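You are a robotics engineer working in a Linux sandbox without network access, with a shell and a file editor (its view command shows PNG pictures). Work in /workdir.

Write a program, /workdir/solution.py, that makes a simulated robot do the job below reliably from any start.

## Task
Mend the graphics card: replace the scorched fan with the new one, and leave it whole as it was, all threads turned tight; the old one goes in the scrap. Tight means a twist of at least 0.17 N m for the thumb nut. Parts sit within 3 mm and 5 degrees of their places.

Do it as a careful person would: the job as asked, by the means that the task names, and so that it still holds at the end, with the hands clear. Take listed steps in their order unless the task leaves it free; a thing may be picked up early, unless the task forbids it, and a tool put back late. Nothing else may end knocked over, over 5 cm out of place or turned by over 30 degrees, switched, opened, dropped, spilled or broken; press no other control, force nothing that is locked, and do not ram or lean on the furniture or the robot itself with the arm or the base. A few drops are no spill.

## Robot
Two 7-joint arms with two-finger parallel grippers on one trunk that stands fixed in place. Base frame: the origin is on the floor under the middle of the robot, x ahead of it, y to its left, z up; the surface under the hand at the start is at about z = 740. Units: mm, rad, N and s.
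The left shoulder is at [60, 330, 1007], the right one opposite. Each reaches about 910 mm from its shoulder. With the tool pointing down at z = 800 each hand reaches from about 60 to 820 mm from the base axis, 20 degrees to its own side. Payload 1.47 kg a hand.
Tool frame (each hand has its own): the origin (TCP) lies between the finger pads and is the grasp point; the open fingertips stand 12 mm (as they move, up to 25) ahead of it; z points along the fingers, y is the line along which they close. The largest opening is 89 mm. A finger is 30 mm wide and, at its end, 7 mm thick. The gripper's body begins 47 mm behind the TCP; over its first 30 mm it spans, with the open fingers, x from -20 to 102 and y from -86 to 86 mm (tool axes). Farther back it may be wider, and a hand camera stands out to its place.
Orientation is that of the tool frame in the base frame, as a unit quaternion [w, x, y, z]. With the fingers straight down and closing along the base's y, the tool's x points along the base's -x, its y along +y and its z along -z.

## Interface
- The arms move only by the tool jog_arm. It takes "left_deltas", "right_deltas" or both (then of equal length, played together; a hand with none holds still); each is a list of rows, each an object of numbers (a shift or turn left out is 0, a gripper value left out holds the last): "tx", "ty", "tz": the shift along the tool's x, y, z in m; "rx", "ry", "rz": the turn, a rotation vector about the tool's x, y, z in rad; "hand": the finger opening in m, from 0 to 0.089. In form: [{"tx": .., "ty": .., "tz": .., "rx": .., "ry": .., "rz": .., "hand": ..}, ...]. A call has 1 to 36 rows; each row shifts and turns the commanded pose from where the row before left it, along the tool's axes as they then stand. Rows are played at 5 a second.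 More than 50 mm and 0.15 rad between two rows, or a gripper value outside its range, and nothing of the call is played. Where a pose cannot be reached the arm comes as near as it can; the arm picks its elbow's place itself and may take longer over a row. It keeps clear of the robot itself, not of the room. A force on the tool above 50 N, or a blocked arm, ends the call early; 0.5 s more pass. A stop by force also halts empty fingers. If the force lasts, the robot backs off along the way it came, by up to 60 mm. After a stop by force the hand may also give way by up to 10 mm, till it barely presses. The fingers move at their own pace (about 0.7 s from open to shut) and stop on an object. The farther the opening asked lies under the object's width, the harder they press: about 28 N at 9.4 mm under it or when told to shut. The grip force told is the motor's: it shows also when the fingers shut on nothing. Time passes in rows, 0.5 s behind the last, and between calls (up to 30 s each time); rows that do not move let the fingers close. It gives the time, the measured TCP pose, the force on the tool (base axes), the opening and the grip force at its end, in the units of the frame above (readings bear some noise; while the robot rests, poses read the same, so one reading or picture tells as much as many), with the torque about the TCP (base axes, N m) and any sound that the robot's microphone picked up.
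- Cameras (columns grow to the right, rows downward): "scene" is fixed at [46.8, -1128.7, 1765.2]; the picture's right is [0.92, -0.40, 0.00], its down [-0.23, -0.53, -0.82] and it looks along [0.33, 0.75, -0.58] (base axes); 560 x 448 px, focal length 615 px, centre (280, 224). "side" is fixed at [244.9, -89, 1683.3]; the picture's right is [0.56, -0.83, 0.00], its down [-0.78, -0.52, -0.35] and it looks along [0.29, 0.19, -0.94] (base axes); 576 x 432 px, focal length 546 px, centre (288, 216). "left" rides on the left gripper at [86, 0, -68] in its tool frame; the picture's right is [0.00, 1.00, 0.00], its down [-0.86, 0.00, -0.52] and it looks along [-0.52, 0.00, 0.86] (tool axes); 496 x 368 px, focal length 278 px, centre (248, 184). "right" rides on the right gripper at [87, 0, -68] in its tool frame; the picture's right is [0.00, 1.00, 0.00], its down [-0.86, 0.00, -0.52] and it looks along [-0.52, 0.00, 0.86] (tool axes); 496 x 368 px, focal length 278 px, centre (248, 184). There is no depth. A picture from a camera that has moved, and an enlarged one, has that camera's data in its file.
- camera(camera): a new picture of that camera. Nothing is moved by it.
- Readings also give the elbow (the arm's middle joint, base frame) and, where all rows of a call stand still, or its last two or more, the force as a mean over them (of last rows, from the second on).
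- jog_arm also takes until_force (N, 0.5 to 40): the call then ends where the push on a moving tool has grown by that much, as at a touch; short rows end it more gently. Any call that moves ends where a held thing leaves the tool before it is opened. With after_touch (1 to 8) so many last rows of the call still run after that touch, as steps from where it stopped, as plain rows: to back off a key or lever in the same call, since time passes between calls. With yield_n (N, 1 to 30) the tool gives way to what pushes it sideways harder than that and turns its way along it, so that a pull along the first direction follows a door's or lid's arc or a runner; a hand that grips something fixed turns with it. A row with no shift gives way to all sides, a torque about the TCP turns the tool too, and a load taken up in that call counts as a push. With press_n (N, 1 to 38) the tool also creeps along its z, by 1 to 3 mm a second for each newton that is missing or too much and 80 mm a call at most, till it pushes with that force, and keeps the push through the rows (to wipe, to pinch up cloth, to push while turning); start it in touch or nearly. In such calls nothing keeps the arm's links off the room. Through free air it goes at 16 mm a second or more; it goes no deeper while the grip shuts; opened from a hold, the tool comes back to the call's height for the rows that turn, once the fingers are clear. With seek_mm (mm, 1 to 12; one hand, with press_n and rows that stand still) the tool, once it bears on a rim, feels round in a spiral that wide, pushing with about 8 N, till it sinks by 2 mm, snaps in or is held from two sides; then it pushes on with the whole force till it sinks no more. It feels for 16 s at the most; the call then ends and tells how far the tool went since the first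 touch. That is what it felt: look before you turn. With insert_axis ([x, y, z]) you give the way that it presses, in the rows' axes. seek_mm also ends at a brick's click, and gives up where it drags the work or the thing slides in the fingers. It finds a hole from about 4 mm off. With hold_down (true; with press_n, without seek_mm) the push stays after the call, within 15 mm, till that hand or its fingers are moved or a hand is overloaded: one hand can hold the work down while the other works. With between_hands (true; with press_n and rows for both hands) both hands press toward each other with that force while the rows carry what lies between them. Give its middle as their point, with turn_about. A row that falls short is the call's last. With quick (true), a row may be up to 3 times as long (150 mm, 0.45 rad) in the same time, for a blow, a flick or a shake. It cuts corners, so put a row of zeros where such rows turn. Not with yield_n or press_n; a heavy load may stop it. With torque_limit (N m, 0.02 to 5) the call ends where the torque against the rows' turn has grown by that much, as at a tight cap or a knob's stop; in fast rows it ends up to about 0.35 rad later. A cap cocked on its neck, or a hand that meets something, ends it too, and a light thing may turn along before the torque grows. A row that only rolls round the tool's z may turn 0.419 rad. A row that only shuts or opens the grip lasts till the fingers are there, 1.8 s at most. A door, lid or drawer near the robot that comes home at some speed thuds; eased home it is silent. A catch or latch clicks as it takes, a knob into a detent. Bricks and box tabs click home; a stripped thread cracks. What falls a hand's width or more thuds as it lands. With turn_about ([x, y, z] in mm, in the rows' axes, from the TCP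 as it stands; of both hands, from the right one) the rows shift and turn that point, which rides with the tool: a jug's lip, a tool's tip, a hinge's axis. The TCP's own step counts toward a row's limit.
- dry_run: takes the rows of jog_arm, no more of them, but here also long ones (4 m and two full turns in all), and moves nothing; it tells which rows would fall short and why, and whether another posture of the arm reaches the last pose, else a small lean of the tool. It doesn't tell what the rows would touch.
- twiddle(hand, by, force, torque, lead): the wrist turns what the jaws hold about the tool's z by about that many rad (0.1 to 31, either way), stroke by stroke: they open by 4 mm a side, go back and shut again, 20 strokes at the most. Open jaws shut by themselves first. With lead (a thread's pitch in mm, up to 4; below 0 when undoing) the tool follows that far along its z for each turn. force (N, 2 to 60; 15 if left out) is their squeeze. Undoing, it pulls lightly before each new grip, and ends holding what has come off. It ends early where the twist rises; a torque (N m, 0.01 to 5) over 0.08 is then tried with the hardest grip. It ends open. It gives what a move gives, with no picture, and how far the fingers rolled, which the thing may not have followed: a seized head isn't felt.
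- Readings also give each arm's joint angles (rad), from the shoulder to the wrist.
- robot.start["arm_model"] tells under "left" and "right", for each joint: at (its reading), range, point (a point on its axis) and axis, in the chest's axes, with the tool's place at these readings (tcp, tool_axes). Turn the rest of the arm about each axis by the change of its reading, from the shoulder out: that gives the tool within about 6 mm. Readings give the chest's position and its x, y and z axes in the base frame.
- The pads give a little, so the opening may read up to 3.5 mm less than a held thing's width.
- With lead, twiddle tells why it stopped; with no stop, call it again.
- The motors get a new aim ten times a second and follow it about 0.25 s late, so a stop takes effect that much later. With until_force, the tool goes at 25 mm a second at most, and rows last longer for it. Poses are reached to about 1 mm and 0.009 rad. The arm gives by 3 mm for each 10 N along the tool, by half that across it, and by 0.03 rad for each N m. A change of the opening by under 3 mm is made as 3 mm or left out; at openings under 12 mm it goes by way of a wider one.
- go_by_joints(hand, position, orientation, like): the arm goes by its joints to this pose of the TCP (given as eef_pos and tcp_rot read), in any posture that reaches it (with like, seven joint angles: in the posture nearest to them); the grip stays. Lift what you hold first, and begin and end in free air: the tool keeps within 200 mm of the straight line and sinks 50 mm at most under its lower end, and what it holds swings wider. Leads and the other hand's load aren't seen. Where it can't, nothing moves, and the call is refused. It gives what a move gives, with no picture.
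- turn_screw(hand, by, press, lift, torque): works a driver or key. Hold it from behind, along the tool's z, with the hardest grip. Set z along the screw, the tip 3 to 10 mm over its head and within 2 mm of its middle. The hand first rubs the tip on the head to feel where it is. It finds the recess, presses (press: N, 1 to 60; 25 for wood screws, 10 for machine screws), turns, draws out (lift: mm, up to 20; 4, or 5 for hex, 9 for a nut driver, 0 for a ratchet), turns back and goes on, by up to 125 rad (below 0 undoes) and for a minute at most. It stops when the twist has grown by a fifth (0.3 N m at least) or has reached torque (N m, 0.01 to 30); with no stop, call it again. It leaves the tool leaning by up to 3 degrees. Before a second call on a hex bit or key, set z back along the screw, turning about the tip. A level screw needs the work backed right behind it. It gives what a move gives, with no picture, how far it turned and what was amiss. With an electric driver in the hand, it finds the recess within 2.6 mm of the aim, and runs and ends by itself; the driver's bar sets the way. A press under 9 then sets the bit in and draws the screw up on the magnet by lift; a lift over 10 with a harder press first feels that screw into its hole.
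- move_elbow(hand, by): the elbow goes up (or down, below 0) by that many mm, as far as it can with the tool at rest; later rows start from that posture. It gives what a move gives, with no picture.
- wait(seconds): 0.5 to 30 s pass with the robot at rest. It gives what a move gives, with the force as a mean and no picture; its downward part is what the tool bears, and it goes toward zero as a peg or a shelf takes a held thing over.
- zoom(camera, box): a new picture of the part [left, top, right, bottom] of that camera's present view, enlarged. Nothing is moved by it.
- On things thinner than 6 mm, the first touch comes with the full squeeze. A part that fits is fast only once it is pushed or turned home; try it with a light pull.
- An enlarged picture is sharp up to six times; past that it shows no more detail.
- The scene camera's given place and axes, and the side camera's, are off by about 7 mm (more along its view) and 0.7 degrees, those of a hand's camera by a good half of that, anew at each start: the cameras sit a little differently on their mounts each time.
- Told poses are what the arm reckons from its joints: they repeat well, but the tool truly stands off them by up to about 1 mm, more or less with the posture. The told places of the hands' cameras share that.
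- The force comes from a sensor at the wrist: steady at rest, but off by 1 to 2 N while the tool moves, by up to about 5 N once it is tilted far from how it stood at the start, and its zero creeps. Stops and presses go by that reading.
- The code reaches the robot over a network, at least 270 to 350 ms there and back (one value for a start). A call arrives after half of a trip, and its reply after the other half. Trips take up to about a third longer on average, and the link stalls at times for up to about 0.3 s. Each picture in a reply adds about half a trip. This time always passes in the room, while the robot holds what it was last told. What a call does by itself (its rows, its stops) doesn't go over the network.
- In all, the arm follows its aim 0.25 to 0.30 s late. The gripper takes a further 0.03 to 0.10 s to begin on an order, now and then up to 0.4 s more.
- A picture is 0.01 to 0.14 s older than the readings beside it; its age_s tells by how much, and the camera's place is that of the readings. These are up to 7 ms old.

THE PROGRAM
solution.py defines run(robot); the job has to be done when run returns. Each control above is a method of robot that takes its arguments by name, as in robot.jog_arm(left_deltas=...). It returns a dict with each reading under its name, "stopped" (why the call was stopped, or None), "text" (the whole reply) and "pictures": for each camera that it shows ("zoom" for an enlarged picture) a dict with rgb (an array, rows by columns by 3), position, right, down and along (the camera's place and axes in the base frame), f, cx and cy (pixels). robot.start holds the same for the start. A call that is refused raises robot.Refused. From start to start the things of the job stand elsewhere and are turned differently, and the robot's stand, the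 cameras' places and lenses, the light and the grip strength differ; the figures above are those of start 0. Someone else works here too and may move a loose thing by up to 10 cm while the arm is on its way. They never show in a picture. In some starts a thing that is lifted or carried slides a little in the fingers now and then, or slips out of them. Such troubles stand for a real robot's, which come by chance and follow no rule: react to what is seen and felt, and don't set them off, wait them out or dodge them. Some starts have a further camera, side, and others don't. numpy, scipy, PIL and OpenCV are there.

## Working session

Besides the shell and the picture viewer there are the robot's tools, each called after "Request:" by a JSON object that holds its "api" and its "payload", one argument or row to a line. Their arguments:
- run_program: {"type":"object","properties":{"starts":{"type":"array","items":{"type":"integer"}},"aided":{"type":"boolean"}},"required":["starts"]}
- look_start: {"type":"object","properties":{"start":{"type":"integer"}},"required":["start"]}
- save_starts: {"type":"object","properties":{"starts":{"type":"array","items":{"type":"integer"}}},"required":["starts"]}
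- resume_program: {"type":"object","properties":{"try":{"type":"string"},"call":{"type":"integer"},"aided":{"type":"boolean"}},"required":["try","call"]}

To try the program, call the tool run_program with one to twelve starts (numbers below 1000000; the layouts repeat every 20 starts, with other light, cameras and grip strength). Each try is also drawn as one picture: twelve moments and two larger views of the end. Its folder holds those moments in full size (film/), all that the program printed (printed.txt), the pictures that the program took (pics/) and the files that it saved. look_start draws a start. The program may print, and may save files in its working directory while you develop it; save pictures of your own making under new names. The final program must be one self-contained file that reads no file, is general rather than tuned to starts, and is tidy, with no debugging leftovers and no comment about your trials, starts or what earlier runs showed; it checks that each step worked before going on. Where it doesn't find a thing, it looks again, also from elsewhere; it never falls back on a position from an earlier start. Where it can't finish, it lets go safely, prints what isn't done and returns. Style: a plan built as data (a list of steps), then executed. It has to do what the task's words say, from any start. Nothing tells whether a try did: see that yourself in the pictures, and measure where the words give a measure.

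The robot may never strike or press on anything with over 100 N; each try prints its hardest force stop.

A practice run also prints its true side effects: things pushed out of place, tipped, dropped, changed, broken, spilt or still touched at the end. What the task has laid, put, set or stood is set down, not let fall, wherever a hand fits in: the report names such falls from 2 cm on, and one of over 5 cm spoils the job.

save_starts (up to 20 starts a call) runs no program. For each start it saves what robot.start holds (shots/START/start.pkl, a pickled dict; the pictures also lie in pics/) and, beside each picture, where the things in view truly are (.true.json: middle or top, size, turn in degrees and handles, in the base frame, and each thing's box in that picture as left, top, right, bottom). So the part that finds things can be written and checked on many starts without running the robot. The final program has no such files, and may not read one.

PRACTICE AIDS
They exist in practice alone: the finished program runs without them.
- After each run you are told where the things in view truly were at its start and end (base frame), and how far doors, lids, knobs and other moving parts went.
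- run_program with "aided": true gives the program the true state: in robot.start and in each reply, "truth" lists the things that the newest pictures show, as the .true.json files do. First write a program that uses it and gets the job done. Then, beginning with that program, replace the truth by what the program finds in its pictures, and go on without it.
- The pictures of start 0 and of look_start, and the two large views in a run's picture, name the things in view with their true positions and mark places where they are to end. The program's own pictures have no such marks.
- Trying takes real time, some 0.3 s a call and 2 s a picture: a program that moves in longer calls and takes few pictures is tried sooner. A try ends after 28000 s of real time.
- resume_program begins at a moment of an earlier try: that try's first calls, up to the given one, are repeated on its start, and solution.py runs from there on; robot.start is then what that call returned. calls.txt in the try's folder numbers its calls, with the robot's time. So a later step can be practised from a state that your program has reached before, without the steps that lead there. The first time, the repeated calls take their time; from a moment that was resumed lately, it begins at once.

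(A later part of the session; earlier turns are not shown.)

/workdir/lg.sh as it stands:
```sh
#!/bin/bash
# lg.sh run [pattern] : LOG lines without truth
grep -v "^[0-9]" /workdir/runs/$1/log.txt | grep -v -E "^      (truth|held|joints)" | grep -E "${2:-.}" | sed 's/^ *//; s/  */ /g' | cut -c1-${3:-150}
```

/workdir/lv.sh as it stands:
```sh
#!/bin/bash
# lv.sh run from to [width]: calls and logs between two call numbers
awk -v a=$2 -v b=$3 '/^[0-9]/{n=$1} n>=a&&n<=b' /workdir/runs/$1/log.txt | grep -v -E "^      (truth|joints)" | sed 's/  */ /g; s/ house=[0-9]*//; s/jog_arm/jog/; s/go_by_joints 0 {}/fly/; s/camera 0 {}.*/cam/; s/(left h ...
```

Request:
{"api": "run_program", "payload": {
  "starts": [201,212,213,214,215,216,217,218,219,221,232,241]
}}

```text
start 201: the program ran to its end; ended at 1042 s after 374 calls; force stops 0; side effects: none; picture: runs/057_start201/film.png
truly, at the start (base frame, mm): graphics card middle [554.0, 207.0, 769.0], turned -91.0 degrees; fan shroud middle [556.0, 206.0, 784.0], turned -91.0 degrees; fan middle [566.0, 420.0, 750.0], turned -20.0 degrees; fan middle [554.0, 159.0, 778.0], turned -91.0 degrees; thumb nut middle [514.0, 207.0, 794.0], turned -91.0 degrees; thumb nut middle [598.0, 205.0, 794.0], turned -91.0 degrees; scorched fan middle [557.0, 253.0, 778.0], turned -91.0 degrees; scrap top [544.0, -12.0, 744.0], turned 77.0 degrees; scrap tray middle [544.0, -12.0, 750.0], turned -103.0 degrees; key switch middle [570.0, -115.0, 748.0], turned -90.0 degrees; keypad circuit board middle [480.0, -215.0, 763.0], turned -90.0 degrees; key switch middle [570.0, -165.0, 748.0], turned -90.0 degrees; key switch middle [620.0, -115.0, 748.0], turned -90.0 degrees; key switch middle [620.0, -165.0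, 748.0], turned -90.0 degrees; key switch middle [670.0, -115.0, 748.0], turned -90.0 degrees; key switch middle [670.0, -165.0, 748.0], turned -90.0 degrees
truly, at the end (base frame, mm): graphics card middle [551.0, 209.0, 769.0], turned -90.0 degrees; fan shroud middle [552.0, 209.0, 784.0], turned -90.0 degrees; fan middle [553.0, 256.0, 778.0], turned -38.0 degrees; fan middle [554.0, 161.0, 778.0], turned -90.0 degrees; thumb nut middle [511.0, 208.0, 794.0], turned 147.0 degrees; thumb nut middle [595.0, 209.0, 794.0], turned 14.0 degrees; scorched fan middle [547.0, -12.0, 754.0], turned -117.0 degrees; scrap top [544.0, -12.0, 744.0], turned 77.0 degrees; switch plate middle [480.0, -385.0, 756.0], turned -90.0 degrees; plate rest middle [480.0, -385.0, 747.0], turned -90.0 degrees; keypad circuit board middle [480.0, -215.0, 763.0], turned -90.0 degrees; macro pad case middle [623.0, -300.0, 750.0], turned -90.0 degrees; key switch middle [570.0, -165.0, 748.0], turned -90.0 degrees; scrap tray middle [544.0, -12.0, 750.0], turned -103.0 degrees; key switch middle [570.0, -115.0, 748.0], turned -90.0 degrees; key switch middle [620.0, -165.0, 748.0], turned -90.0 degrees
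Done: the new fan is in, both nuts are tight and the scorched fan is in the scrap.

start 212: the program ran to its end; ended at 1009 s after 355 calls; force stops 0; side effects: none; picture: runs/057_start212/film.png
truly, at the start (base frame, mm): graphics card middle [569.0, 144.0, 769.0], turned -91.0 degrees; fan shroud middle [571.0, 143.0, 784.0], turned -91.0 degrees; fan middle [407.0, 196.0, 750.0], turned 61.0 degrees; fan middle [570.0, 96.0, 778.0], turned -91.0 degrees; thumb nut middle [529.0, 144.0, 794.0], turned -91.0 degrees; thumb nut middle [613.0, 143.0, 794.0], turned -91.0 degrees; scorched fan middle [572.0, 190.0, 778.0], turned -91.0 degrees; scrap top [395.0, 9.0, 744.0], turned 172.0 degrees; scrap tray middle [395.0, 9.0, 750.0], turned -8.0 degrees; key switch middle [470.0, -215.0, 748.0], turned -90.0 degrees; key switch middle [420.0, -215.0, 748.0], turned -90.0 degrees; key switch middle [520.0, -215.0, 748.0], turned -90.0 degrees; key switch middle [470.0, -265.0, 748.0], turned -90.0 degrees; key switch middle [420.0, -265.0, 748.0], turned -90.0 degrees; key switch middle [520.0, -265.0, 748.0], turned -90.0 degrees; gold knob middle [575.0, -240.0, 748.0], turned -90.0 degrees
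truly, at the end (base frame, mm): graphics card middle [567.0, 144.0, 769.0], turned -90.0 degrees; fan shroud middle [569.0, 143.0, 784.0], turned -90.0 degrees; fan middle [569.0, 190.0, 778.0], turned 67.0 degrees; fan middle [569.0, 96.0, 778.0], turned -90.0 degrees; thumb nut middle [527.0, 143.0, 794.0], turned 16.0 degrees; thumb nut middle [611.0, 143.0, 794.0], turned 13.0 degrees; scorched fan middle [396.0, 10.0, 754.0], turned -119.0 degrees; scrap top [395.0, 9.0, 744.0], turned 172.0 degrees; keypad circuit board middle [330.0, -315.0, 763.0], turned -90.0 degrees; key switch middle [420.0, -265.0, 748.0], turned -90.0 degrees; macro pad case middle [473.0, -400.0, 750.0], turned -90.0 degrees; key switch middle [470.0, -265.0, 748.0], turned -90.0 degrees; key switch middle [420.0, -215.0, 748.0], turned -90.0 degrees; switch plate middle [330.0, -485.0, 756.0], turned -90.0 degrees; key switch middle [470.0, -215.0, 748.0], turned -90.0 degrees; key switch middle [520.0, -265.0, 748.0], turned -90.0 degrees
Done: the new fan is in, both nuts are tight and the scorched fan is in the scrap.

start 213: the program ran to its end; ended at 1051 s after 395 calls; force stops 0; side effects: none; picture: runs/057_start213/film.png
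truly, at the start (base frame, mm): graphics card middle [545.0, 125.0, 769.0], turned -109.0 degrees; fan shroud middle [547.0, 123.0, 784.0], turned -109.0 degrees; fan middle [705.0, 91.0, 750.0], turned 173.0 degrees; fan middle [531.0, 79.0, 778.0], turned -109.0 degrees; thumb nut middle [507.0, 137.0, 794.0], turned -109.0 degrees; thumb nut middle [586.0, 109.0, 794.0], turned -109.0 degrees; scorched fan middle [563.0, 167.0, 778.0], turned -109.0 degrees; scrap top [521.0, -88.0, 744.0], turned 86.0 degrees; scrap tray middle [521.0, -88.0, 750.0], turned -94.0 degrees; key switch middle [570.0, -215.0, 748.0], turned -90.0 degrees; keypad circuit board middle [480.0, -315.0, 763.0], turned -90.0 degrees; key switch middle [570.0, -265.0, 748.0], turned -90.0 degrees; key switch middle [620.0, -215.0, 748.0], turned -90.0 degrees; key switch middle [620.0, -265.0, 748.0], turned -90.0 degrees; key switch middle [670.0, -215.0, 748.0], turned -90.0 degrees
truly, at the end (base frame, mm): graphics card middle [543.0, 126.0, 769.0], turned -108.0 degrees; fan shroud middle [544.0, 125.0, 784.0], turned -108.0 degrees; fan middle [559.0, 169.0, 778.0], turned -177.0 degrees; fan middle [530.0, 79.0, 778.0], turned -108.0 degrees; thumb nut middle [504.0, 137.0, 794.0], turned -3.0 degrees; thumb nut middle [584.0, 112.0, 794.0], turned -3.0 degrees; scorched fan middle [523.0, -88.0, 754.0], turned -137.0 degrees; scrap top [521.0, -88.0, 744.0], turned 86.0 degrees; keypad circuit board middle [480.0, -315.0, 763.0], turned -90.0 degrees; switch plate middle [480.0, -485.0, 756.0], turned -90.0 degrees; plate rest middle [480.0, -485.0, 747.0], turned -90.0 degrees; key switch middle [570.0, -265.0, 748.0], turned -90.0 degrees; key switch middle [570.0, -215.0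, 748.0], turned -90.0 degrees; key switch middle [620.0, -265.0, 748.0], turned -90.0 degrees; macro pad case middle [622.0, -400.0, 750.0], turned -90.0 degrees; key switch middle [620.0, -215.0, 748.0], turned -90.0 degrees
While trying to fit the new fan: the new fan is not in the fingers.
Done: the new fan is in, both nuts are tight and the scorched fan is in the scrap.

start 214: the program ran to its end; ended at 1049 s after 383 calls; force stops 0; side effects: none; picture: runs/057_start214/film.png
truly, at the start (base frame, mm): graphics card middle [642.0, 97.0, 769.0], turned -87.0 degrees; fan shroud middle [644.0, 96.0, 784.0], turned -87.0 degrees; fan middle [651.0, 325.0, 750.0], turned 64.0 degrees; fan middle [646.0, 49.0, 778.0], turned -87.0 degrees; thumb nut middle [602.0, 94.0, 794.0], turned -87.0 degrees; thumb nut middle [686.0, 98.0, 794.0], turned -87.0 degrees; scorched fan middle [641.0, 143.0, 778.0], turned -87.0 degrees; scrap top [562.0, -125.0, 744.0], turned 90.0 degrees; scrap tray middle [562.0, -125.0, 750.0], turned -90.0 degrees; key switch middle [570.0, -215.0, 748.0], turned -90.0 degrees; keypad circuit board middle [480.0, -315.0, 763.0], turned -90.0 degrees; key switch middle [570.0, -265.0, 748.0], turned -90.0 degrees; key switch middle [620.0, -215.0, 748.0], turned -90.0 degrees; key switch middle [620.0, -265.0, 748.0], turned -90.0 degrees; key switch middle [670.0, -215.0, 748.0], turned -90.0 degrees
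truly, at the end (base frame, mm): graphics card middle [638.0, 98.0, 769.0], turned -87.0 degrees; fan shroud middle [640.0, 97.0, 784.0], turned -87.0 degrees; fan middle [638.0, 144.0, 778.0], turned 44.0 degrees; fan middle [644.0, 51.0, 778.0], turned -87.0 degrees; thumb nut middle [599.0, 95.0, 794.0], turned 12.0 degrees; thumb nut middle [682.0, 100.0, 794.0], turned 17.0 degrees; scorched fan middle [563.0, -125.0, 754.0], turned -115.0 degrees; scrap top [562.0, -125.0, 744.0], turned 90.0 degrees; keypad circuit board middle [480.0, -315.0, 763.0], turned -90.0 degrees; switch plate middle [480.0, -485.0, 756.0], turned -90.0 degrees; plate rest middle [480.0, -485.0, 747.0], turned -90.0 degrees; key switch middle [570.0, -265.0, 748.0], turned -90.0 degrees; key switch middle [570.0, -215.0, 748.0], turned -90.0 degrees; key switch middle [620.0, -265.0, 748.0], turned -90.0 degrees; macro pad case middle [622.0, -400.0, 750.0], turned -90.0 degrees; key switch middle [620.0, -215.0, 748.0], turned -90.0 degrees
While trying to take off the shroud: the shroud is not in the fingers.
Done: the new fan is in, both nuts are tight and the scorched fan is in the scrap.

start 215: the program ran to its end; ended at 1046 s after 396 calls; force stops 0; side effects: none; picture: runs/057_start215/film.png
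truly, at the start (base frame, mm): graphics card middle [562.0, 205.0, 769.0], turned -89.0 degrees; fan shroud middle [564.0, 204.0, 784.0], turned -89.0 degrees; fan middle [625.0, 404.0, 750.0], turned -174.0 degrees; fan middle [564.0, 157.0, 778.0], turned -89.0 degrees; thumb nut middle [522.0, 204.0, 794.0], turned -89.0 degrees; thumb nut middle [606.0, 205.0, 794.0], turned -89.0 degrees; scorched fan middle [563.0, 251.0, 778.0], turned -89.0 degrees; scrap top [717.0, 41.0, 744.0], turned 93.0 degrees; keypad circuit board middle [530.0, -215.0, 763.0], turned -90.0 degrees; key switch middle [620.0, -115.0, 748.0], turned -90.0 degrees; key switch middle [620.0, -165.0, 748.0], turned -90.0 degrees; key switch middle [670.0, -115.0, 748.0], turned -90.0 degrees; key switch middle [670.0, -165.0, 748.0], turned -90.0 degrees; key switch middle [720.0, -115.0, 748.0], turned -90.0 degrees; scrap tray middle [717.0, 41.0, 750.0], turned -87.0 degrees; key switch middle [720.0, -165.0, 748.0], turned -90.0 degrees
truly, at the end (base frame, mm): graphics card middle [557.0, 207.0, 769.0], turned -87.0 degrees; fan shroud middle [559.0, 207.0, 784.0], turned -88.0 degrees; fan middle [557.0, 253.0, 778.0], turned 172.0 degrees; fan middle [562.0, 159.0, 778.0], turned -88.0 degrees; thumb nut middle [517.0, 204.0, 794.0], turned 16.0 degrees; thumb nut middle [601.0, 208.0, 794.0], turned 16.0 degrees; scorched fan middle [718.0, 42.0, 754.0], turned -103.0 degrees; scrap top [717.0, 41.0, 744.0], turned 93.0 degrees; switch plate middle [530.0, -385.0, 756.0], turned -90.0 degrees; plate rest middle [530.0, -385.0, 747.0], turned -90.0 degrees; keypad circuit board middle [530.0, -215.0, 763.0], turned -90.0 degrees; key switch middle [620.0, -165.0, 748.0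], turned -90.0 degrees; macro pad case middle [672.0, -300.0, 750.0], turned -90.0 degrees; scrap tray middle [717.0, 41.0, 750.0], turned -87.0 degrees; key switch middle [620.0, -115.0, 748.0], turned -90.0 degrees
While trying to fit the new fan: the new fan is not in the fingers.
Done: the new fan is in, both nuts are tight and the scorched fan is in the scrap.

start 216: the program ran to its end; ended at 1078 s after 384 calls; force stops 0; side effects: none; picture: runs/057_start216/film.png
truly, at the start (base frame, mm): graphics card middle [433.0, 198.0, 769.0], turned -92.0 degrees; fan shroud middle [435.0, 197.0, 784.0], turned -92.0 degrees; fan middle [593.0, 220.0, 750.0], turned -111.0 degrees; fan middle [433.0, 150.0, 778.0], turned -92.0 degrees; thumb nut middle [393.0, 199.0, 794.0], turned -92.0 degrees; thumb nut middle [477.0, 195.0, 794.0], turned -92.0 degrees; scorched fan middle [437.0, 244.0, 778.0], turned -92.0 degrees; scrap top [622.0, 58.0, 744.0], turned 142.0 degrees; key switch middle [520.0, -115.0, 748.0], turned -90.0 degrees; key switch middle [570.0, -115.0, 748.0], turned -90.0 degrees; key switch middle [620.0, -115.0, 748.0], turned -90.0 degrees; scrap tray middle [622.0, 58.0, 750.0], turned -38.0 degrees; key switch middle [520.0, -165.0, 748.0], turned -90.0 degrees; key switch middle [570.0, -165.0, 748.0], turned -90.0 degrees; key switch middle [620.0, -165.0, 748.0], turned -90.0 degrees; gold knob middle [675.0, -140.0, 748.0], turned -90.0 degrees
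truly, at the end (base frame, mm): graphics card middle [432.0, 199.0, 769.0], turned -93.0 degrees; fan shroud middle [435.0, 199.0, 784.0], turned -93.0 degrees; fan middle [437.0, 245.0, 778.0], turned -111.0 degrees; fan middle [432.0, 151.0, 778.0], turned -93.0 degrees; thumb nut middle [392.0, 200.0, 794.0], turned 21.0 degrees; thumb nut middle [476.0, 196.0, 794.0], turned 9.0 degrees; scorched fan middle [623.0, 58.0, 754.0], turned -103.0 degrees; scrap top [622.0, 58.0, 744.0], turned 142.0 degrees; switch plate middle [430.0, -385.0, 756.0], turned -90.0 degrees; plate rest middle [430.0, -385.0, 747.0], turned -90.0 degrees; keypad circuit board middle [430.0, -215.0, 763.0], turned -90.0 degrees; macro pad case middle [572.0, -300.0, 750.0], turned -90.0 degrees; key switch middle [520.0, -165.0, 748.0], turned -90.0 degrees; scrap tray middle [622.0, 58.0, 750.0], turned -38.0 degrees; key switch middle [570.0, -165.0, 748.0], turned -90.0 degrees; key switch middle [520.0, -115.0, 748.0], turned -90.0 degrees
While trying to put the shroud back: the arm did not get there: stopped in row 7 (left hand): the held thing left the tool; the commanded pose is now the measured one.
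Done: the new fan is in, both nuts are tight and the scorched fan is in the scrap.

start 217: the program ran to its end; ended at 1028 s after 373 calls; force stops 0; side effects: none; picture: runs/057_start217/film.png
truly, at the start (base frame, mm): graphics card middle [536.0, 179.0, 769.0], turned -80.0 degrees; fan shroud middle [538.0, 179.0, 784.0], turned -80.0 degrees; fan middle [493.0, 417.0, 750.0], turned -125.0 degrees; fan middle [547.0, 133.0, 778.0], turned -80.0 degrees; thumb nut middle [497.0, 171.0, 794.0], turned -80.0 degrees; thumb nut middle [579.0, 187.0, 794.0], turned -80.0 degrees; scorched fan middle [529.0, 225.0, 778.0], turned -80.0 degrees; scrap top [498.0, -48.0, 744.0], turned 100.0 degrees; scrap tray middle [498.0, -48.0, 750.0], turned -80.0 degrees; key switch middle [520.0, -165.0, 748.0], turned -90.0 degrees; keypad circuit board middle [430.0, -265.0, 763.0], turned -90.0 degrees; key switch middle [520.0, -215.0, 748.0], turned -90.0 degrees; key switch middle [570.0, -165.0, 748.0], turned -90.0 degrees; key switch middle [570.0, -215.0, 748.0], turned -90.0 degrees; key switch middle [620.0, -165.0, 748.0], turned -90.0 degrees; key switch middle [620.0, -215.0, 748.0], turned -90.0 degrees
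truly, at the end (base frame, mm): graphics card middle [534.0, 181.0, 769.0], turned -79.0 degrees; fan shroud middle [535.0, 181.0, 784.0], turned -79.0 degrees; fan middle [527.0, 226.0, 778.0], turned -149.0 degrees; fan middle [545.0, 134.0, 778.0], turned -79.0 degrees; thumb nut middle [495.0, 172.0, 794.0], turned 23.0 degrees; thumb nut middle [577.0, 188.0, 794.0], turned 34.0 degrees; scorched fan middle [500.0, -47.0, 754.0], turned -108.0 degrees; scrap top [498.0, -48.0, 744.0], turned 100.0 degrees; keypad circuit board middle [430.0, -265.0, 763.0], turned -90.0 degrees; switch plate middle [430.0, -435.0, 756.0], turned -90.0 degrees; plate rest middle [430.0, -435.0, 747.0], turned -90.0 degrees; key switch middle [520.0, -215.0, 748.0], turned -90.0 degrees; macro pad case middle [573.0, -350.0, 750.0], turned -90.0 degrees; key switch middle [520.0, -165.0, 748.0], turned -90.0 degrees; key switch middle [570.0, -215.0, 748.0], turned -90.0 degrees; key switch middle [570.0, -165.0, 748.0], turned -90.0 degrees
Done: the new fan is in, both nuts are tight and the scorched fan is in the scrap.

start 218: the program ran to its end; ended at 1022 s after 365 calls; force stops 0; side effects: none; picture: runs/057_start218/film.png
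truly, at the start (base frame, mm): graphics card middle [574.0, 117.0, 769.0], turned -103.0 degrees; fan shroud middle [576.0, 116.0, 784.0], turned -103.0 degrees; fan middle [687.0, 374.0, 750.0], turned 114.0 degrees; fan middle [566.0, 70.0, 778.0], turned -103.0 degrees; thumb nut middle [535.0, 125.0, 794.0], turned -103.0 degrees; thumb nut middle [617.0, 107.0, 794.0], turned -103.0 degrees; scorched fan middle [587.0, 162.0, 778.0], turned -103.0 degrees; scrap top [689.0, -123.0, 744.0], turned 90.0 degrees; keypad circuit board middle [480.0, -315.0, 763.0], turned -90.0 degrees; key switch middle [570.0, -215.0, 748.0], turned -90.0 degrees; key switch middle [570.0, -265.0, 748.0], turned -90.0 degrees; key switch middle [620.0, -215.0, 748.0], turned -90.0 degrees; key switch middle [620.0, -265.0, 748.0], turned -90.0 degrees; key switch middle [670.0, -215.0, 748.0], turned -90.0 degrees; scrap tray middle [689.0, -123.0, 750.0], turned -90.0 degrees
truly, at the end (base frame, mm): graphics card middle [573.0, 121.0, 769.0], turned -102.0 degrees; fan shroud middle [576.0, 120.0, 784.0], turned -103.0 degrees; fan middle [585.0, 166.0, 778.0], turned 93.0 degrees; fan middle [565.0, 74.0, 778.0], turned -103.0 degrees; thumb nut middle [534.0, 129.0, 794.0], turned 4.0 degrees; thumb nut middle [616.0, 111.0, 794.0], turned -1.0 degrees; scorched fan middle [690.0, -123.0, 754.0], turned -121.0 degrees; scrap top [689.0, -123.0, 744.0], turned 90.0 degrees; keypad circuit board middle [480.0, -315.0, 763.0], turned -90.0 degrees; board rest middle [480.0, -315.0, 747.0], turned -90.0 degrees; switch plate middle [480.0, -485.0, 756.0], turned -90.0 degrees; plate rest middle [480.0, -485.0, 747.0], turned -90.0 degrees; key switch middle [570.0, -265.0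, 748.0], turned -90.0 degrees; key switch middle [570.0, -215.0, 748.0], turned -90.0 degrees; key switch middle [620.0, -265.0, 748.0], turned -90.0 degrees; macro pad case middle [623.0, -400.0, 750.0], turned -90.0 degrees
Done: the new fan is in, both nuts are tight and the scorched fan is in the scrap.

start 219: the program ran to its end; ended at 1036 s after 370 calls; force stops 0; side effects: none; picture: runs/057_start219/film.png
truly, at the start (base frame, mm): graphics card middle [591.0, 185.0, 769.0], turned -131.0 degrees; fan shroud middle [592.0, 183.0, 784.0], turned -131.0 degrees; fan middle [713.0, 385.0, 750.0], turned -84.0 degrees; fan middle [561.0, 148.0, 778.0], turned -131.0 degrees; thumb nut middle [561.0, 211.0, 794.0], turned -131.0 degrees; thumb nut middle [624.0, 155.0, 794.0], turned -131.0 degrees; scorched fan middle [623.0, 218.0, 778.0], turned -131.0 degrees; scrap top [660.0, -46.0, 744.0], turned 70.0 degrees; scrap tray middle [660.0, -46.0, 750.0], turned -110.0 degrees; key switch middle [620.0, -215.0, 748.0], turned -90.0 degrees; key switch middle [670.0, -215.0, 748.0], turned -90.0 degrees; key switch middle [620.0, -265.0, 748.0], turned -90.0 degrees; keypad circuit board middle [530.0, -315.0, 763.0], turned -90.0 degrees; key switch middle [670.0, -265.0, 748.0], turned -90.0 degrees; key switch middle [720.0, -215.0, 748.0], turned -90.0 degrees; key switch middle [720.0, -265.0, 748.0], turned -90.0 degrees
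truly, at the end (base frame, mm): graphics card middle [591.0, 185.0, 769.0], turned -130.0 degrees; fan shroud middle [591.0, 184.0, 784.0], turned -130.0 degrees; fan middle [622.0, 220.0, 778.0], turned -123.0 degrees; fan middle [562.0, 148.0, 778.0], turned -130.0 degrees; thumb nut middle [559.0, 210.0, 794.0], turned -28.0 degrees; thumb nut middle [624.0, 156.0, 794.0], turned -28.0 degrees; scorched fan middle [663.0, -46.0, 754.0], turned -151.0 degrees; scrap top [660.0, -46.0, 744.0], turned 70.0 degrees; keypad circuit board middle [530.0, -315.0, 763.0], turned -90.0 degrees; switch plate middle [530.0, -485.0, 756.0], turned -90.0 degrees; plate rest middle [530.0, -485.0, 747.0], turned -90.0 degrees; key switch middle [620.0, -265.0, 748.0], turned -90.0 degrees; key switch middle [620.0, -215.0, 748.0], turned -90.0 degrees; key switch middle [670.0, -265.0, 748.0], turned -90.0 degrees; macro pad case middle [673.0, -400.0, 750.0], turned -90.0 degrees; key switch middle [670.0, -215.0, 748.0], turned -90.0 degrees
Done: the new fan is in, both nuts are tight and the scorched fan is in the scrap.

start 221: the program ran to its end; ended at 1082 s after 400 calls; force stops 0; side effects: none; picture: runs/057_start221/film.png
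truly, at the start (base frame, mm): graphics card middle [554.0, 207.0, 769.0], turned -91.0 degrees; fan shroud middle [556.0, 206.0, 784.0], turned -91.0 degrees; fan middle [566.0, 420.0, 750.0], turned -20.0 degrees; fan middle [554.0, 159.0, 778.0], turned -91.0 degrees; thumb nut middle [514.0, 207.0, 794.0], turned -91.0 degrees; thumb nut middle [598.0, 205.0, 794.0], turned -91.0 degrees; scorched fan middle [557.0, 253.0, 778.0], turned -91.0 degrees; scrap top [544.0, -12.0, 744.0], turned 77.0 degrees; scrap tray middle [544.0, -12.0, 750.0], turned -103.0 degrees; key switch middle [570.0, -115.0, 748.0], turned -90.0 degrees; key switch middle [620.0, -115.0, 748.0], turned -90.0 degrees; key switch middle [570.0, -165.0, 748.0], turned -90.0 degrees; key switch middle [670.0, -115.0, 748.0], turned -90.0 degrees; key switch middle [620.0, -165.0, 748.0], turned -90.0 degrees; keypad circuit board middle [480.0, -215.0, 763.0], turned -90.0 degrees; key switch middle [670.0, -165.0, 748.0], turned -90.0 degrees
truly, at the end (base frame, mm): graphics card middle [552.0, 207.0, 769.0], turned -89.0 degrees; fan shroud middle [554.0, 206.0, 784.0], turned -89.0 degrees; fan middle [553.0, 253.0, 778.0], turned -38.0 degrees; fan middle [555.0, 159.0, 778.0], turned -90.0 degrees; thumb nut middle [512.0, 206.0, 794.0], turned 13.0 degrees; thumb nut middle [596.0, 207.0, 794.0], turned 10.0 degrees; scorched fan middle [546.0, -12.0, 754.0], turned -117.0 degrees; scrap top [544.0, -12.0, 744.0], turned 77.0 degrees; switch plate middle [480.0, -385.0, 756.0], turned -90.0 degrees; plate rest middle [480.0, -385.0, 747.0], turned -90.0 degrees; keypad circuit board middle [480.0, -215.0, 763.0], turned -90.0 degrees; macro pad case middle [623.0, -300.0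, 750.0], turned -90.0 degrees; key switch middle [570.0, -165.0, 748.0], turned -90.0 degrees; scrap tray middle [544.0, -12.0, 750.0], turned -103.0 degrees; key switch middle [570.0, -115.0, 748.0], turned -90.0 degrees; key switch middle [620.0, -165.0, 748.0], turned -90.0 degrees
While trying to screw the far thumb nut tight: the far nut is not in the fingers.
Done: the new fan is in, both nuts are tight and the scorched fan is in the scrap.

start 232: the program ran to its end; ended at 1047 s after 377 calls; force stops 0; side effects: none; picture: runs/057_start232/film.png
truly, at the start (base frame, mm): graphics card middle [569.0, 144.0, 769.0], turned -91.0 degrees; fan shroud middle [571.0, 143.0, 784.0], turned -91.0 degrees; fan middle [407.0, 196.0, 750.0], turned 61.0 degrees; fan middle [570.0, 96.0, 778.0], turned -91.0 degrees; thumb nut middle [529.0, 144.0, 794.0], turned -91.0 degrees; thumb nut middle [613.0, 143.0, 794.0], turned -91.0 degrees; scorched fan middle [572.0, 190.0, 778.0], turned -91.0 degrees; scrap top [395.0, 9.0, 744.0], turned 172.0 degrees; scrap tray middle [395.0, 9.0, 750.0], turned -8.0 degrees; key switch middle [470.0, -215.0, 748.0], turned -90.0 degrees; key switch middle [420.0, -215.0, 748.0], turned -90.0 degrees; key switch middle [520.0, -215.0, 748.0], turned -90.0 degrees; gold knob middle [575.0, -240.0, 748.0], turned -90.0 degrees; key switch middle [470.0, -265.0, 748.0], turned -90.0 degrees; key switch middle [420.0, -265.0, 748.0], turned -90.0 degrees; key switch middle [520.0, -265.0, 748.0], turned -90.0 degrees
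truly, at the end (base frame, mm): graphics card middle [570.0, 145.0, 769.0], turned -91.0 degrees; fan shroud middle [571.0, 143.0, 784.0], turned -91.0 degrees; fan middle [572.0, 191.0, 778.0], turned 67.0 degrees; fan middle [571.0, 97.0, 778.0], turned -91.0 degrees; thumb nut middle [530.0, 144.0, 794.0], turned 10.0 degrees; thumb nut middle [614.0, 143.0, 794.0], turned 10.0 degrees; scorched fan middle [397.0, 10.0, 754.0], turned -119.0 degrees; scrap top [395.0, 9.0, 744.0], turned 172.0 degrees; keypad circuit board middle [330.0, -315.0, 763.0], turned -90.0 degrees; key switch middle [420.0, -265.0, 748.0], turned -90.0 degrees; macro pad case middle [472.0, -400.0, 750.0], turned -90.0 degrees; key switch middle [470.0, -265.0, 748.0], turned -90.0 degrees; key switch middle [420.0, -215.0, 748.0], turned -90.0 degrees; switch plate middle [330.0, -485.0, 756.0], turned -90.0 degrees; key switch middle [470.0, -215.0, 748.0], turned -90.0 degrees; key switch middle [520.0, -265.0, 748.0], turned -90.0 degrees
Done: the new fan is in, both nuts are tight and the scorched fan is in the scrap.

start 241: the program ran to its end; ended at 1053 s after 384 calls; force stops 0; side effects: none; picture: runs/057_start241/film.png
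truly, at the start (base frame, mm): graphics card middle [554.0, 207.0, 769.0], turned -91.0 degrees; fan shroud middle [556.0, 206.0, 784.0], turned -91.0 degrees; fan middle [566.0, 420.0, 750.0], turned -20.0 degrees; fan middle [554.0, 159.0, 778.0], turned -91.0 degrees; thumb nut middle [514.0, 207.0, 794.0], turned -91.0 degrees; thumb nut middle [598.0, 205.0, 794.0], turned -91.0 degrees; scorched fan middle [557.0, 253.0, 778.0], turned -91.0 degrees; scrap top [544.0, -13.0, 744.0], turned 77.0 degrees; scrap tray middle [544.0, -13.0, 750.0], turned -103.0 degrees; key switch middle [570.0, -115.0, 748.0], turned -90.0 degrees; key switch middle [620.0, -115.0, 748.0], turned -90.0 degrees; key switch middle [570.0, -165.0, 748.0], turned -90.0 degrees; keypad circuit board middle [480.0, -215.0, 763.0], turned -90.0 degrees; key switch middle [620.0, -165.0, 748.0], turned -90.0 degrees; key switch middle [670.0, -115.0, 748.0], turned -90.0 degrees; key switch middle [670.0, -165.0, 748.0], turned -90.0 degrees
truly, at the end (base frame, mm): graphics card middle [552.0, 208.0, 769.0], turned -90.0 degrees; fan shroud middle [553.0, 208.0, 784.0], turned -90.0 degrees; fan middle [554.0, 254.0, 778.0], turned -38.0 degrees; fan middle [554.0, 160.0, 778.0], turned -91.0 degrees; thumb nut middle [512.0, 207.0, 794.0], turned 12.0 degrees; thumb nut middle [596.0, 207.0, 794.0], turned 14.0 degrees; scorched fan middle [544.0, -13.0, 754.0], turned -117.0 degrees; scrap top [544.0, -13.0, 744.0], turned 77.0 degrees; switch plate middle [480.0, -385.0, 756.0], turned -90.0 degrees; plate rest middle [480.0, -385.0, 747.0], turned -90.0 degrees; keypad circuit board middle [480.0, -215.0, 763.0], turned -90.0 degrees; macro pad case middle [622.0, -300.0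, 750.0], turned -90.0 degrees; key switch middle [570.0, -165.0, 748.0], turned -90.0 degrees; key switch middle [570.0, -115.0, 748.0], turned -90.0 degrees; scrap tray middle [544.0, -13.0, 750.0], turned -103.0 degrees; key switch middle [620.0, -165.0, 748.0], turned -90.0 degrees
While trying to take off the near thumb nut: the near nut is not in the fingers.
Done: the new fan is in, both nuts are tight and the scorched fan is in the scrap.
```

```bash
cd /workdir && ./lg.sh 057_start201 "." 175 | sed -n '/put the shroud back/,$p' | grep -v -E "measure|unease"; for r in 216 217; do ./lg.sh 057_start$r "twists" 150; done
```

```text
[162 504s] STEP put the shroud back
[168 514s] hold shroud [-0.13 0.68 47.1 ] 13.3
[171 519s] in hand shroud level [2.60e-01 3.00e-02 4.71e+01] [0.39 0.64 0.01] 1.0 80
[171 519s] in hand shroud loose [ 0.11 0.25 47.27] [-0.2 0.2 -0.2] 0.99 78
[174 529s] probe shroud (0, 0) True 0.7 [-0.08 -0. ] [0.5, -0.2, 0.0]
[178 533s] seat shroud [-0.04 0.02 0.03] 0.16
[178 533s] STEP screw the near thumb nut tight
[184 544s] hold near nut [ 1.30e-01 -2.00e-02 2.85e+01] 22.4
[188 548s] in hand near nut level [ 0.18 -0.03 28.15] [0.05 0.03 0.35] 0.85 69
[192 558s] probe near nut (0, 0) True 0.65 [-0.33 -0.27] [-1.2, -1.0, -1.1]
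[199 584s] pull 5.59 22.4 [-0.46 0.06 -1.6 ] grip 27.7
[246 745s] twists [-0.06 -0.04 -0.05 0.11 0.13 0.16 0.14 0.18 0.22 0.19 0.26 0.33] [-1.1, -1.6, 6.8] 22.4
[247 747s] ran down 6
[270 775s] twists [ 0.19 0.2 0.16 0.17 0.14 0.11 0.06 0.03 0.01 -0.04 0.1 0.21
0.25 0.3 ] [0.5, -1.2, 4.7] 22.4
[275 786s] touch 0.0 [0.6, -0.5, 0.6]
[275 786s] STEP screw the far thumb nut tight
[282 797s] hold far nut [ 0.29 0.08 28.2 ] 21.9
[288 805s] in hand far nut level [-0.59 0.31 28.22] [-0.71 -0.57 -0.03] 1.0 80
[292 815s] probe far nut (0, 0) True 0.18 [-0.17 -0.39] [0.9, -0.5, -1.4]
[299 841s] pull 4.73 22.4 [-0.19 -0.4 -1.8 ] grip 27.6
[342 994s] twists [0.09 0.11 0.1 0.1 0.13 0.13 0.15 0.21 0.19 0.23 0.23 0.32] [-3.9, -0.9, 8.1] 22.4
[343 997s] ran down 4
[365 1024s] twists [ 0.21 0.15 0.17 0.12 0.14 0.12 0.06 -0.01 0.03 -0.05 0.12 0.3
0.31] [0.4, -1.3, 4.9] 22.4
[370 1035s] touch -0.3 [-0.3, -0.3, 0.6]
[370 1035s] STEP see that the scorched fan still lies in the scrap
[373 1038s] spot tray [546. -12.] -14 0.95
[373 1038s] fan in tray [2. 0. 4.] 0.83
[373 1038s] STEP take the hand away
[259 779s] twists [0.07 0.14 0.13 0.17 0.22 0.27 0.26] [-5.7, 0.1, 11.3] 22.4
[278 804s] twists [ 0.05 0.02 0.02 -0.02 -0.06 0.13 0.22 0.28 0.3 ] [-0.4, 0.4, 4.6] 22.4
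[351 1030s] twists [0.06 0.07 0.04 0.08 0.07 0.16 0.16 0.19 0.25 0.19 0.22 0.32] [-5.6, -0.2, 11.2] 22.4
[375 1061s] twists [ 0.19 0.18 0.18 0.13 0.13 0.1 0.06 0. 0. -0.07 0.12 0.29
[249 738s] twists [0.1 0.09 0.09 0.11 0.13 0.14 0.18 0.21 0.19 0.19 0.18 0.27 0.3 ] [-5.3, -0.1, 10.0] 22.4
[273 768s] twists [ 0.21 0.21 0.21 0.15 0.14 0.08 0.1 0.09 0.03 0.01 -0.05 0.14
[344 985s] twists [0.12 0.09 0.11 0.18 0.18 0.22 0.24 0.23 0.22 0.33] [-4.5, -0.6, 8.5] 22.8
[364 1010s] twists [ 0.15 0.09 0.08 0.05 0.02 0. -0.06 0.17 0.28 0.28] [-1.8, 0.0, 5.5] 22.4
```

```bash
cd /workdir && ls runs/057_start201 runs/057_start201/film; grep -i -c -E "sound|crack|click" runs/057_start201/log.txt; grep -i -h -o -E "(sound|crack|click)[^=]{0,60}" runs/05[67]*/log.txt | sort | uniq -c | head; ./lv.sh 057_start201 192 246 120 | cut -c1-120 | awk 'NR<=12 || NR>26' | head -40
```

```text
runs/057_start201:
calls.txt
dump.bin
film
film.png
log.txt
pics
printed.txt
solution.py

runs/057_start201/film:
00_0s.png
01_43s.png
02_66s.png
03_114s.png
04_175s.png
05_251s.png
06_319s.png
07_443s.png
08_612s.png
09_801s.png
10_896s.png
11_1042s.png
0
192 557.5 jog 24 {'uf': 2.5} p=[510.2, 208.3, 819.1] h=23.7 w=22.4 f=[-1.2, -1.0, -1.1] stopped in row 18 force on the t
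 [192 558s] probe near nut (0, 0) True 0.65 [-0.33 -0.27] [-1.2, -1.0, -1.1]
193 559.0 jog 2 {} p=[510.6, 208.7, 819.2] h=23.7 w=32.5 f=[0.4, -0.3, 0.2] 
194 560.1 jog 1 {} p=[510.8, 208.6, 817.3] h=23.7 w=32.5 f=[0.4, 0.1, -0.2] 
195 568.8 jog 30 {} p=[510.6, 208.2, 816.9] h=23.9 w=30.4 f=[0.4, -0.5, 0.1] 
196 577.7 jog 30 {} p=[510.2, 208.1, 817.2] h=24.0 w=30.4 f=[0.1, -0.1, -0.2] 
197 580.2 jog 7 {} p=[510.0, 208.5, 817.0] h=-23.4 w=22.4 f=[0.3, 0.5, -0.1] 
198 581.7 jog 3 {} p=[510.0, 208.4, 817.0] h=-23.4 w=22.4 f=[0.4, 0.6, 0.0] 
199 583.6 jog 5 {} p=[509.8, 208.5, 817.1] h=-23.4 w=22.4 f=[1.0, 0.0, -6.1] 
 [199 584s] pull 5.59 22.4 [-0.46 0.06 -1.6 ] grip 27.7
200 585.7 jog 5 {} p=[510.7, 208.6, 816.9] h=24.0 w=30.4 f=[0.6, -0.5, -0.4] 
201 594.6 jog 30 {} p=[510.2, 208.0, 816.7] h=23.9 w=29.6 f=[0.0, -0.2, -0.1] 
216 693.0 cam
 [216 693s] measure card [551.83 209.25 739.7 ] -89.58 d [ 0.05 -0.12 0. ] 0.92 66
 [216 693s] measure near nut [510.64 208.38 785.7 ] -89.58 d [ 0.81 -0.56 0. ] 1.0 34
217 695.3 jog 4 {} p=[511.1, 208.4, 840.6] h=24.2 w=29.6 f=[0.4, -0.3, -0.1] 
218 697.6 jog 7 {'uf': 4} p=[510.7, 208.4, 816.2] h=24.1 w=29.6 f=[0.5, 0.2, 0.2] 
219 699.7 jog 5 {'torque_limit': 0.1} p=[510.7, 208.0, 816.2] h=-23.1 w=21.9 f=[-4.2, -0.2, 9.9] 
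220 702.3 jog 5 {} p=[510.5, 208.3, 816.2] h=24.2 w=29.6 f=[0.6, 0.1, -0.1] 
221 704.4 jog 5 {'torque_limit': 0.1} p=[510.7, 208.1, 816.2] h=-23.2 w=22.4 f=[-4.2, 0.3, 10.0] 
222 706.9 jog 5 {} p=[510.4, 208.1, 817.2] h=24.2 w=29.6 f=[0.5, -0.1, 0.0] 
223 709.0 jog 5 {'torque_limit': 0.1} p=[510.4, 208.4, 816.9] h=-23.4 w=22.4 f=[-3.7, 0.5, 9.6] 
224 711.5 jog 5 {} p=[511.1, 208.2, 817.2] h=24.1 w=29.6 f=[0.4, -0.4, 0.1] 
225 713.6 jog 5 {'torque_limit': 0.1} p=[510.9, 208.1, 816.9] h=-23.3 w=22.4 f=[-3.8, 0.1, 9.7] 
226 716.1 jog 5 {} p=[510.6, 208.4, 817.0] h=24.2 w=29.6 f=[0.7, -0.3, 0.1] 
227 718.2 jog 5 {'torque_limit': 0.1} p=[510.6, 208.3, 816.8] h=-23.3 w=22.4 f=[-4.7, 0.1, 9.9] 
228 720.7 jog 5 {} p=[511.0, 208.2, 816.8] h=24.1 w=29.6 f=[1.0, 0.0, 0.1] 
229 722.8 jog 5 {'torque_limit': 0.1} p=[510.9, 208.1, 816.5] h=-23.3 w=22.4 f=[-4.3, 0.3, 10.3] 
230 725.3 jog 5 {} p=[510.6, 208.5, 816.6] h=24.2 w=29.6 f=[0.8, -0.4, 0.1] 
231 727.1 jog 5 {'torque_limit': 0.1} p=[510.7, 208.4, 816.5] h=13.4 w=21.9 f=[-1.0, -0.7, 0.1] stopped in row 4 torque 
232 728.6 jog 2 {} p=[510.8, 208.4, 816.5] h=13.6 w=29.6 f=[0.4, -0.3, 0.2] 
233 729.9 jog 2 {} p=[510.7, 208.5, 816.5] h=24.1 w=29.6 f=[0.3, -0.3, 0.1] 
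234 731.6 jog 3 {} p=[510.8, 208.6, 816.5] h=24.1 w=23.6 f=[-4.5, -0.2, 9.8] 
235 732.6 jog 1 {} p=[511.1, 208.5, 816.3] h=21.6 w=23.1 f=[-3.6, -1.3, 8.7] 
236 733.7 jog 1 {} p=[511.6, 208.7, 816.1] h=18.9 w=22.8 f=[-2.2, -0.4, 7.0] 
237 734.8 jog 1 {} p=[512.0, 208.7, 816.0] h=16.3 w=22.4 f=[-0.6, 1.1, 6.2] 
238 736.0 jog 1 {} p=[512.0, 208.7, 815.9] h=14.1 w=22.4 f=[0.1, -0.5, 5.6] 
239 737.1 jog 1 {} p=[512.0, 208.6, 815.9] h=11.1 w=22.4 f=[0.7, -0.9, 5.9] 
240 738.1 jog 1 {} p=[512.0, 208.4, 815.8] h=8.9 w=21.9 f=[0.3, -1.0, 6.0] 
241 739.2 jog 1 {} p=[512.0, 208.4, 815.8] h=6.2 w=21.9 f=[0.7, -1.0, 5.5] 
```

View /workdir/runs/057_start201/film.png

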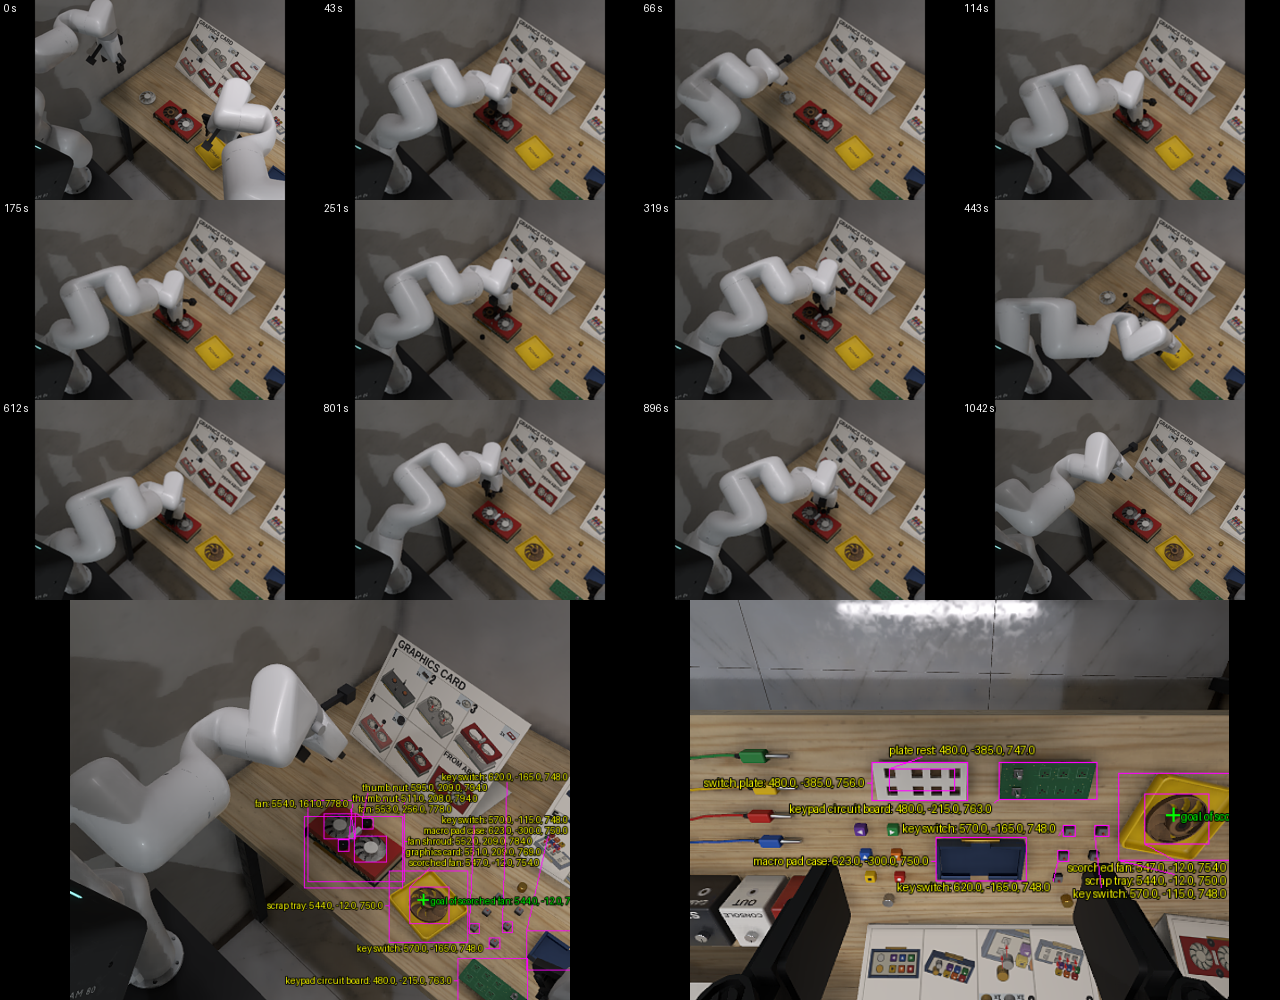

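```bash
cd /workdir && python3 dev/audit.py 057 | cut -c1-135
```

```text
calib                          n= 24 med=0.76 p5=0.76 low: 0.76/0(057:201@18) 0.76/0(057:201@21) 0.76/0(057:214@18) 0.76/0(057:214@21)
fan in tray                    n= 26 med=0.81 p5=0.46 low: 0.32/0(057:215@124) 0.35/0(057:216@124) 0.79/0(057:241@154) 0.8/0(057:215@39
find new                       n= 12 med=0.94 p5=0.92 low: 0.92/0(057:212@34) 0.92/0(057:214@34) 0.92/0(057:215@34) 0.93/0(057:218@34)
hand fan                       n= 13 med=0.65 p5=0.55 low: 0.48/80(057:201@154) 0.6/101(057:219@149) 0.62/103(057:213@176) 0.62/106(057
hand nut                       n= 25 med=1.00 p5=0.79 low: 0.77/64(057:216@208) 0.78/63(057:215@213) 0.82/66(057:216@295) 0.84/67(057:2
hand shroud                    n= 12 med=0.99 p5=0.94 low: 0.93/70(057:217@166) 0.95/76(057:221@166) 0.95/83(057:216@189) 0.97/86(057:2
inspect flat                   n= 12 med=0.91 p5=0.86 low: 0.86/0(057:219@40) 0.86/0(057:221@40) 0.87/0(057:216@40) 0.89/0(057:212@40)
inspect score                  n= 12 med=0.87 p5=0.85 low: 0.84/0(057:219@40) 0.85/0(057:214@40) 0.85/0(057:218@40) 0.86/0(057:217@40)
measure card                   n=109 med=0.94 p5=0.90 low: 0.86/93(057:216@323) 0.87/94(057:216@356) 0.89/72(057:232@252) 0.9/57(057:21
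measure card new               n= 25 med=0.86 p5=0.76 low: 0.67/120(057:201@154) 0.76/131(057:212@149) 0.77/134(057:215@178) 0.77/140(0
measure card old               n= 12 med=0.85 p5=0.78 low: 0.76/183(057:201@131) 0.79/189(057:212@126) 0.81/194(057:215@127) 0.82/197(0
measure card shr               n= 24 med=0.90 p5=0.75 low: 0.72/153(057:232@174) 0.75/146(057:212@166) 0.77/131(057:201@171) 0.78/122(0
measure new fan seat           n= 12 med=0.86 p5=0.79 low: 0.76/136(057:201@162) 0.81/146(057:212@157) 0.82/148(057:214@171) 0.83/149(0
measure new fan table          n= 14 med=0.96 p5=0.96 low: 0.96/201(057:213@142) 0.96/201(057:214@157) 0.96/201(057:219@143) 0.96/201(0
measure nut seat               n= 72 med=0.95 p5=0.76 low: 0.74/25(057:201@316) 0.74/25(057:201@347) 0.74/25(057:201@81) 0.76/26(057:21
measure nut table              n= 25 med=1.00 p5=1.00 low: 1.0/32(057:214@190) 1.0/32(057:216@199) 1.0/32(057:232@184) 1.0/32(057:232@2
measure pin for the new fan seat n= 13 med=1.00 p5=0.91 low: 0.83/57(057:219@150) 0.96/65(057:214@164) 0.99/66(057:232@158) 1.0/67(057:
measure pin for the nut seat   n= 25 med=1.00 p5=1.00 low: 1.0/85(057:201@189) 1.0/85(057:201@289) 1.0/85(057:212@184) 1.0/85(057:212@2
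measure shroud seat            n= 12 med=0.97 p5=0.95 low: 0.95/105(057:217@173) 0.95/107(057:216@196) 0.96/108(057:201@178) 0.97/109(0
measure shroud table           n= 13 med=0.98 p5=0.96 low: 0.95/111(057:216@161) 0.96/112(057:216@183) 0.97/112(057:217@160) 0.97/112(0
spot card                      n= 39 med=0.98 p5=0.94 low: 0.73/0(057:214@134) 0.94/0(057:212@18) 0.94/0(057:232@18) 0.95/0(057:201@28)
spot card bare                 n=  3 med=0.94 p5=0.94 low: 0.94/0(057:215@169) 0.94/0(057:216@180) 0.97/0(057:213@167)
spot tray                      n= 66 med=0.96 p5=0.91 low: 0.86/0(057:218@10) 0.88/0(057:212@10) 0.88/0(057:232@10) 0.91/0(057:218@28)
```

```bash
cd /workdir && for r in 214 241; do echo "== $r"; ./lg.sh 057_start$r "." 135 | grep -B3 -A14 "SETBACK" | grep -v -E " nut [0-9]+ \[|spot tray" | head -13; done
```

```text
== 214
[107 399s] card unease 0.0
[111 405s] measure card [640.46 96.19 739. ] -86.36 d [ 0.16 -0.13 0. ] 0.96 109
[114 411s] hold shroud [-3.00e-02 -1.10e-01 4.68e+01] 13.3
[118 420s] SETBACK the shroud is not in the fingers
[128 432s] inspect guess shroud [496. 92. 739.] 1.0 0
[128 432s] inspect shroud [496. 92. 739.] [496. 90.7 736.4] 1.0 0.97 flat 0.95 351 askew [495.7 90.5 739.4] 0.3 0.93 348
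[134 442s] spot card [638. 100.] -88 0.73
[134 442s] STEP put the scorched fan in the scrap
[136 446s] fan in tray [ 32. 288. 4.] -0.0
[139 450s] measure card [640.12 96.7 739. ] -87.07 d [ 2.12 -3.3 0. ] 0.82 197
[143 457s] hold old fan [ 0.18 -0.07 36.2 ] 32.4
[149 470s] set down old fan [ 562. -124.] True 4.1
[154 478s] fan in tray [2. 0. 4.] 0.83
== 241
[43 75s] measure near nut [514.01 206.41 786. ] -91.33 d [0.33 0.02 0. ] 1.0 34
[49 91s] pull 5.74 22.3 [-0.2 0.03 -2.2 ] grip 27.3
[65 218s] pull 0.29 22.1 [0.1 0.63 0. ] grip 28.0
[70 227s] SETBACK the near nut is not in the fingers
[80 239s] inspect guess near nut [446. 206. 740.] 0.99 3
[80 239s] inspect near nut [446. 206. 740.] [447. 205.2 750.8] 0.0 236 0.99
[86 249s] spot card [554. 206.] -88 1.0
[86 249s] STEP take off the far thumb nut
[86 249s] card unease 0.0
[89 254s] measure card [554.09 205.92 740. ] -88.87 d [ 0.09 -0.08 0. ] 0.96 104
[89 254s] measure far nut [596.36 206.79 786. ] -88.87 d [0.28 0.04 0. ] 0.85 29
[95 271s] pull 2.46 22.1 [ 0.26 0.23 -1.4 ] grip 27.7
```

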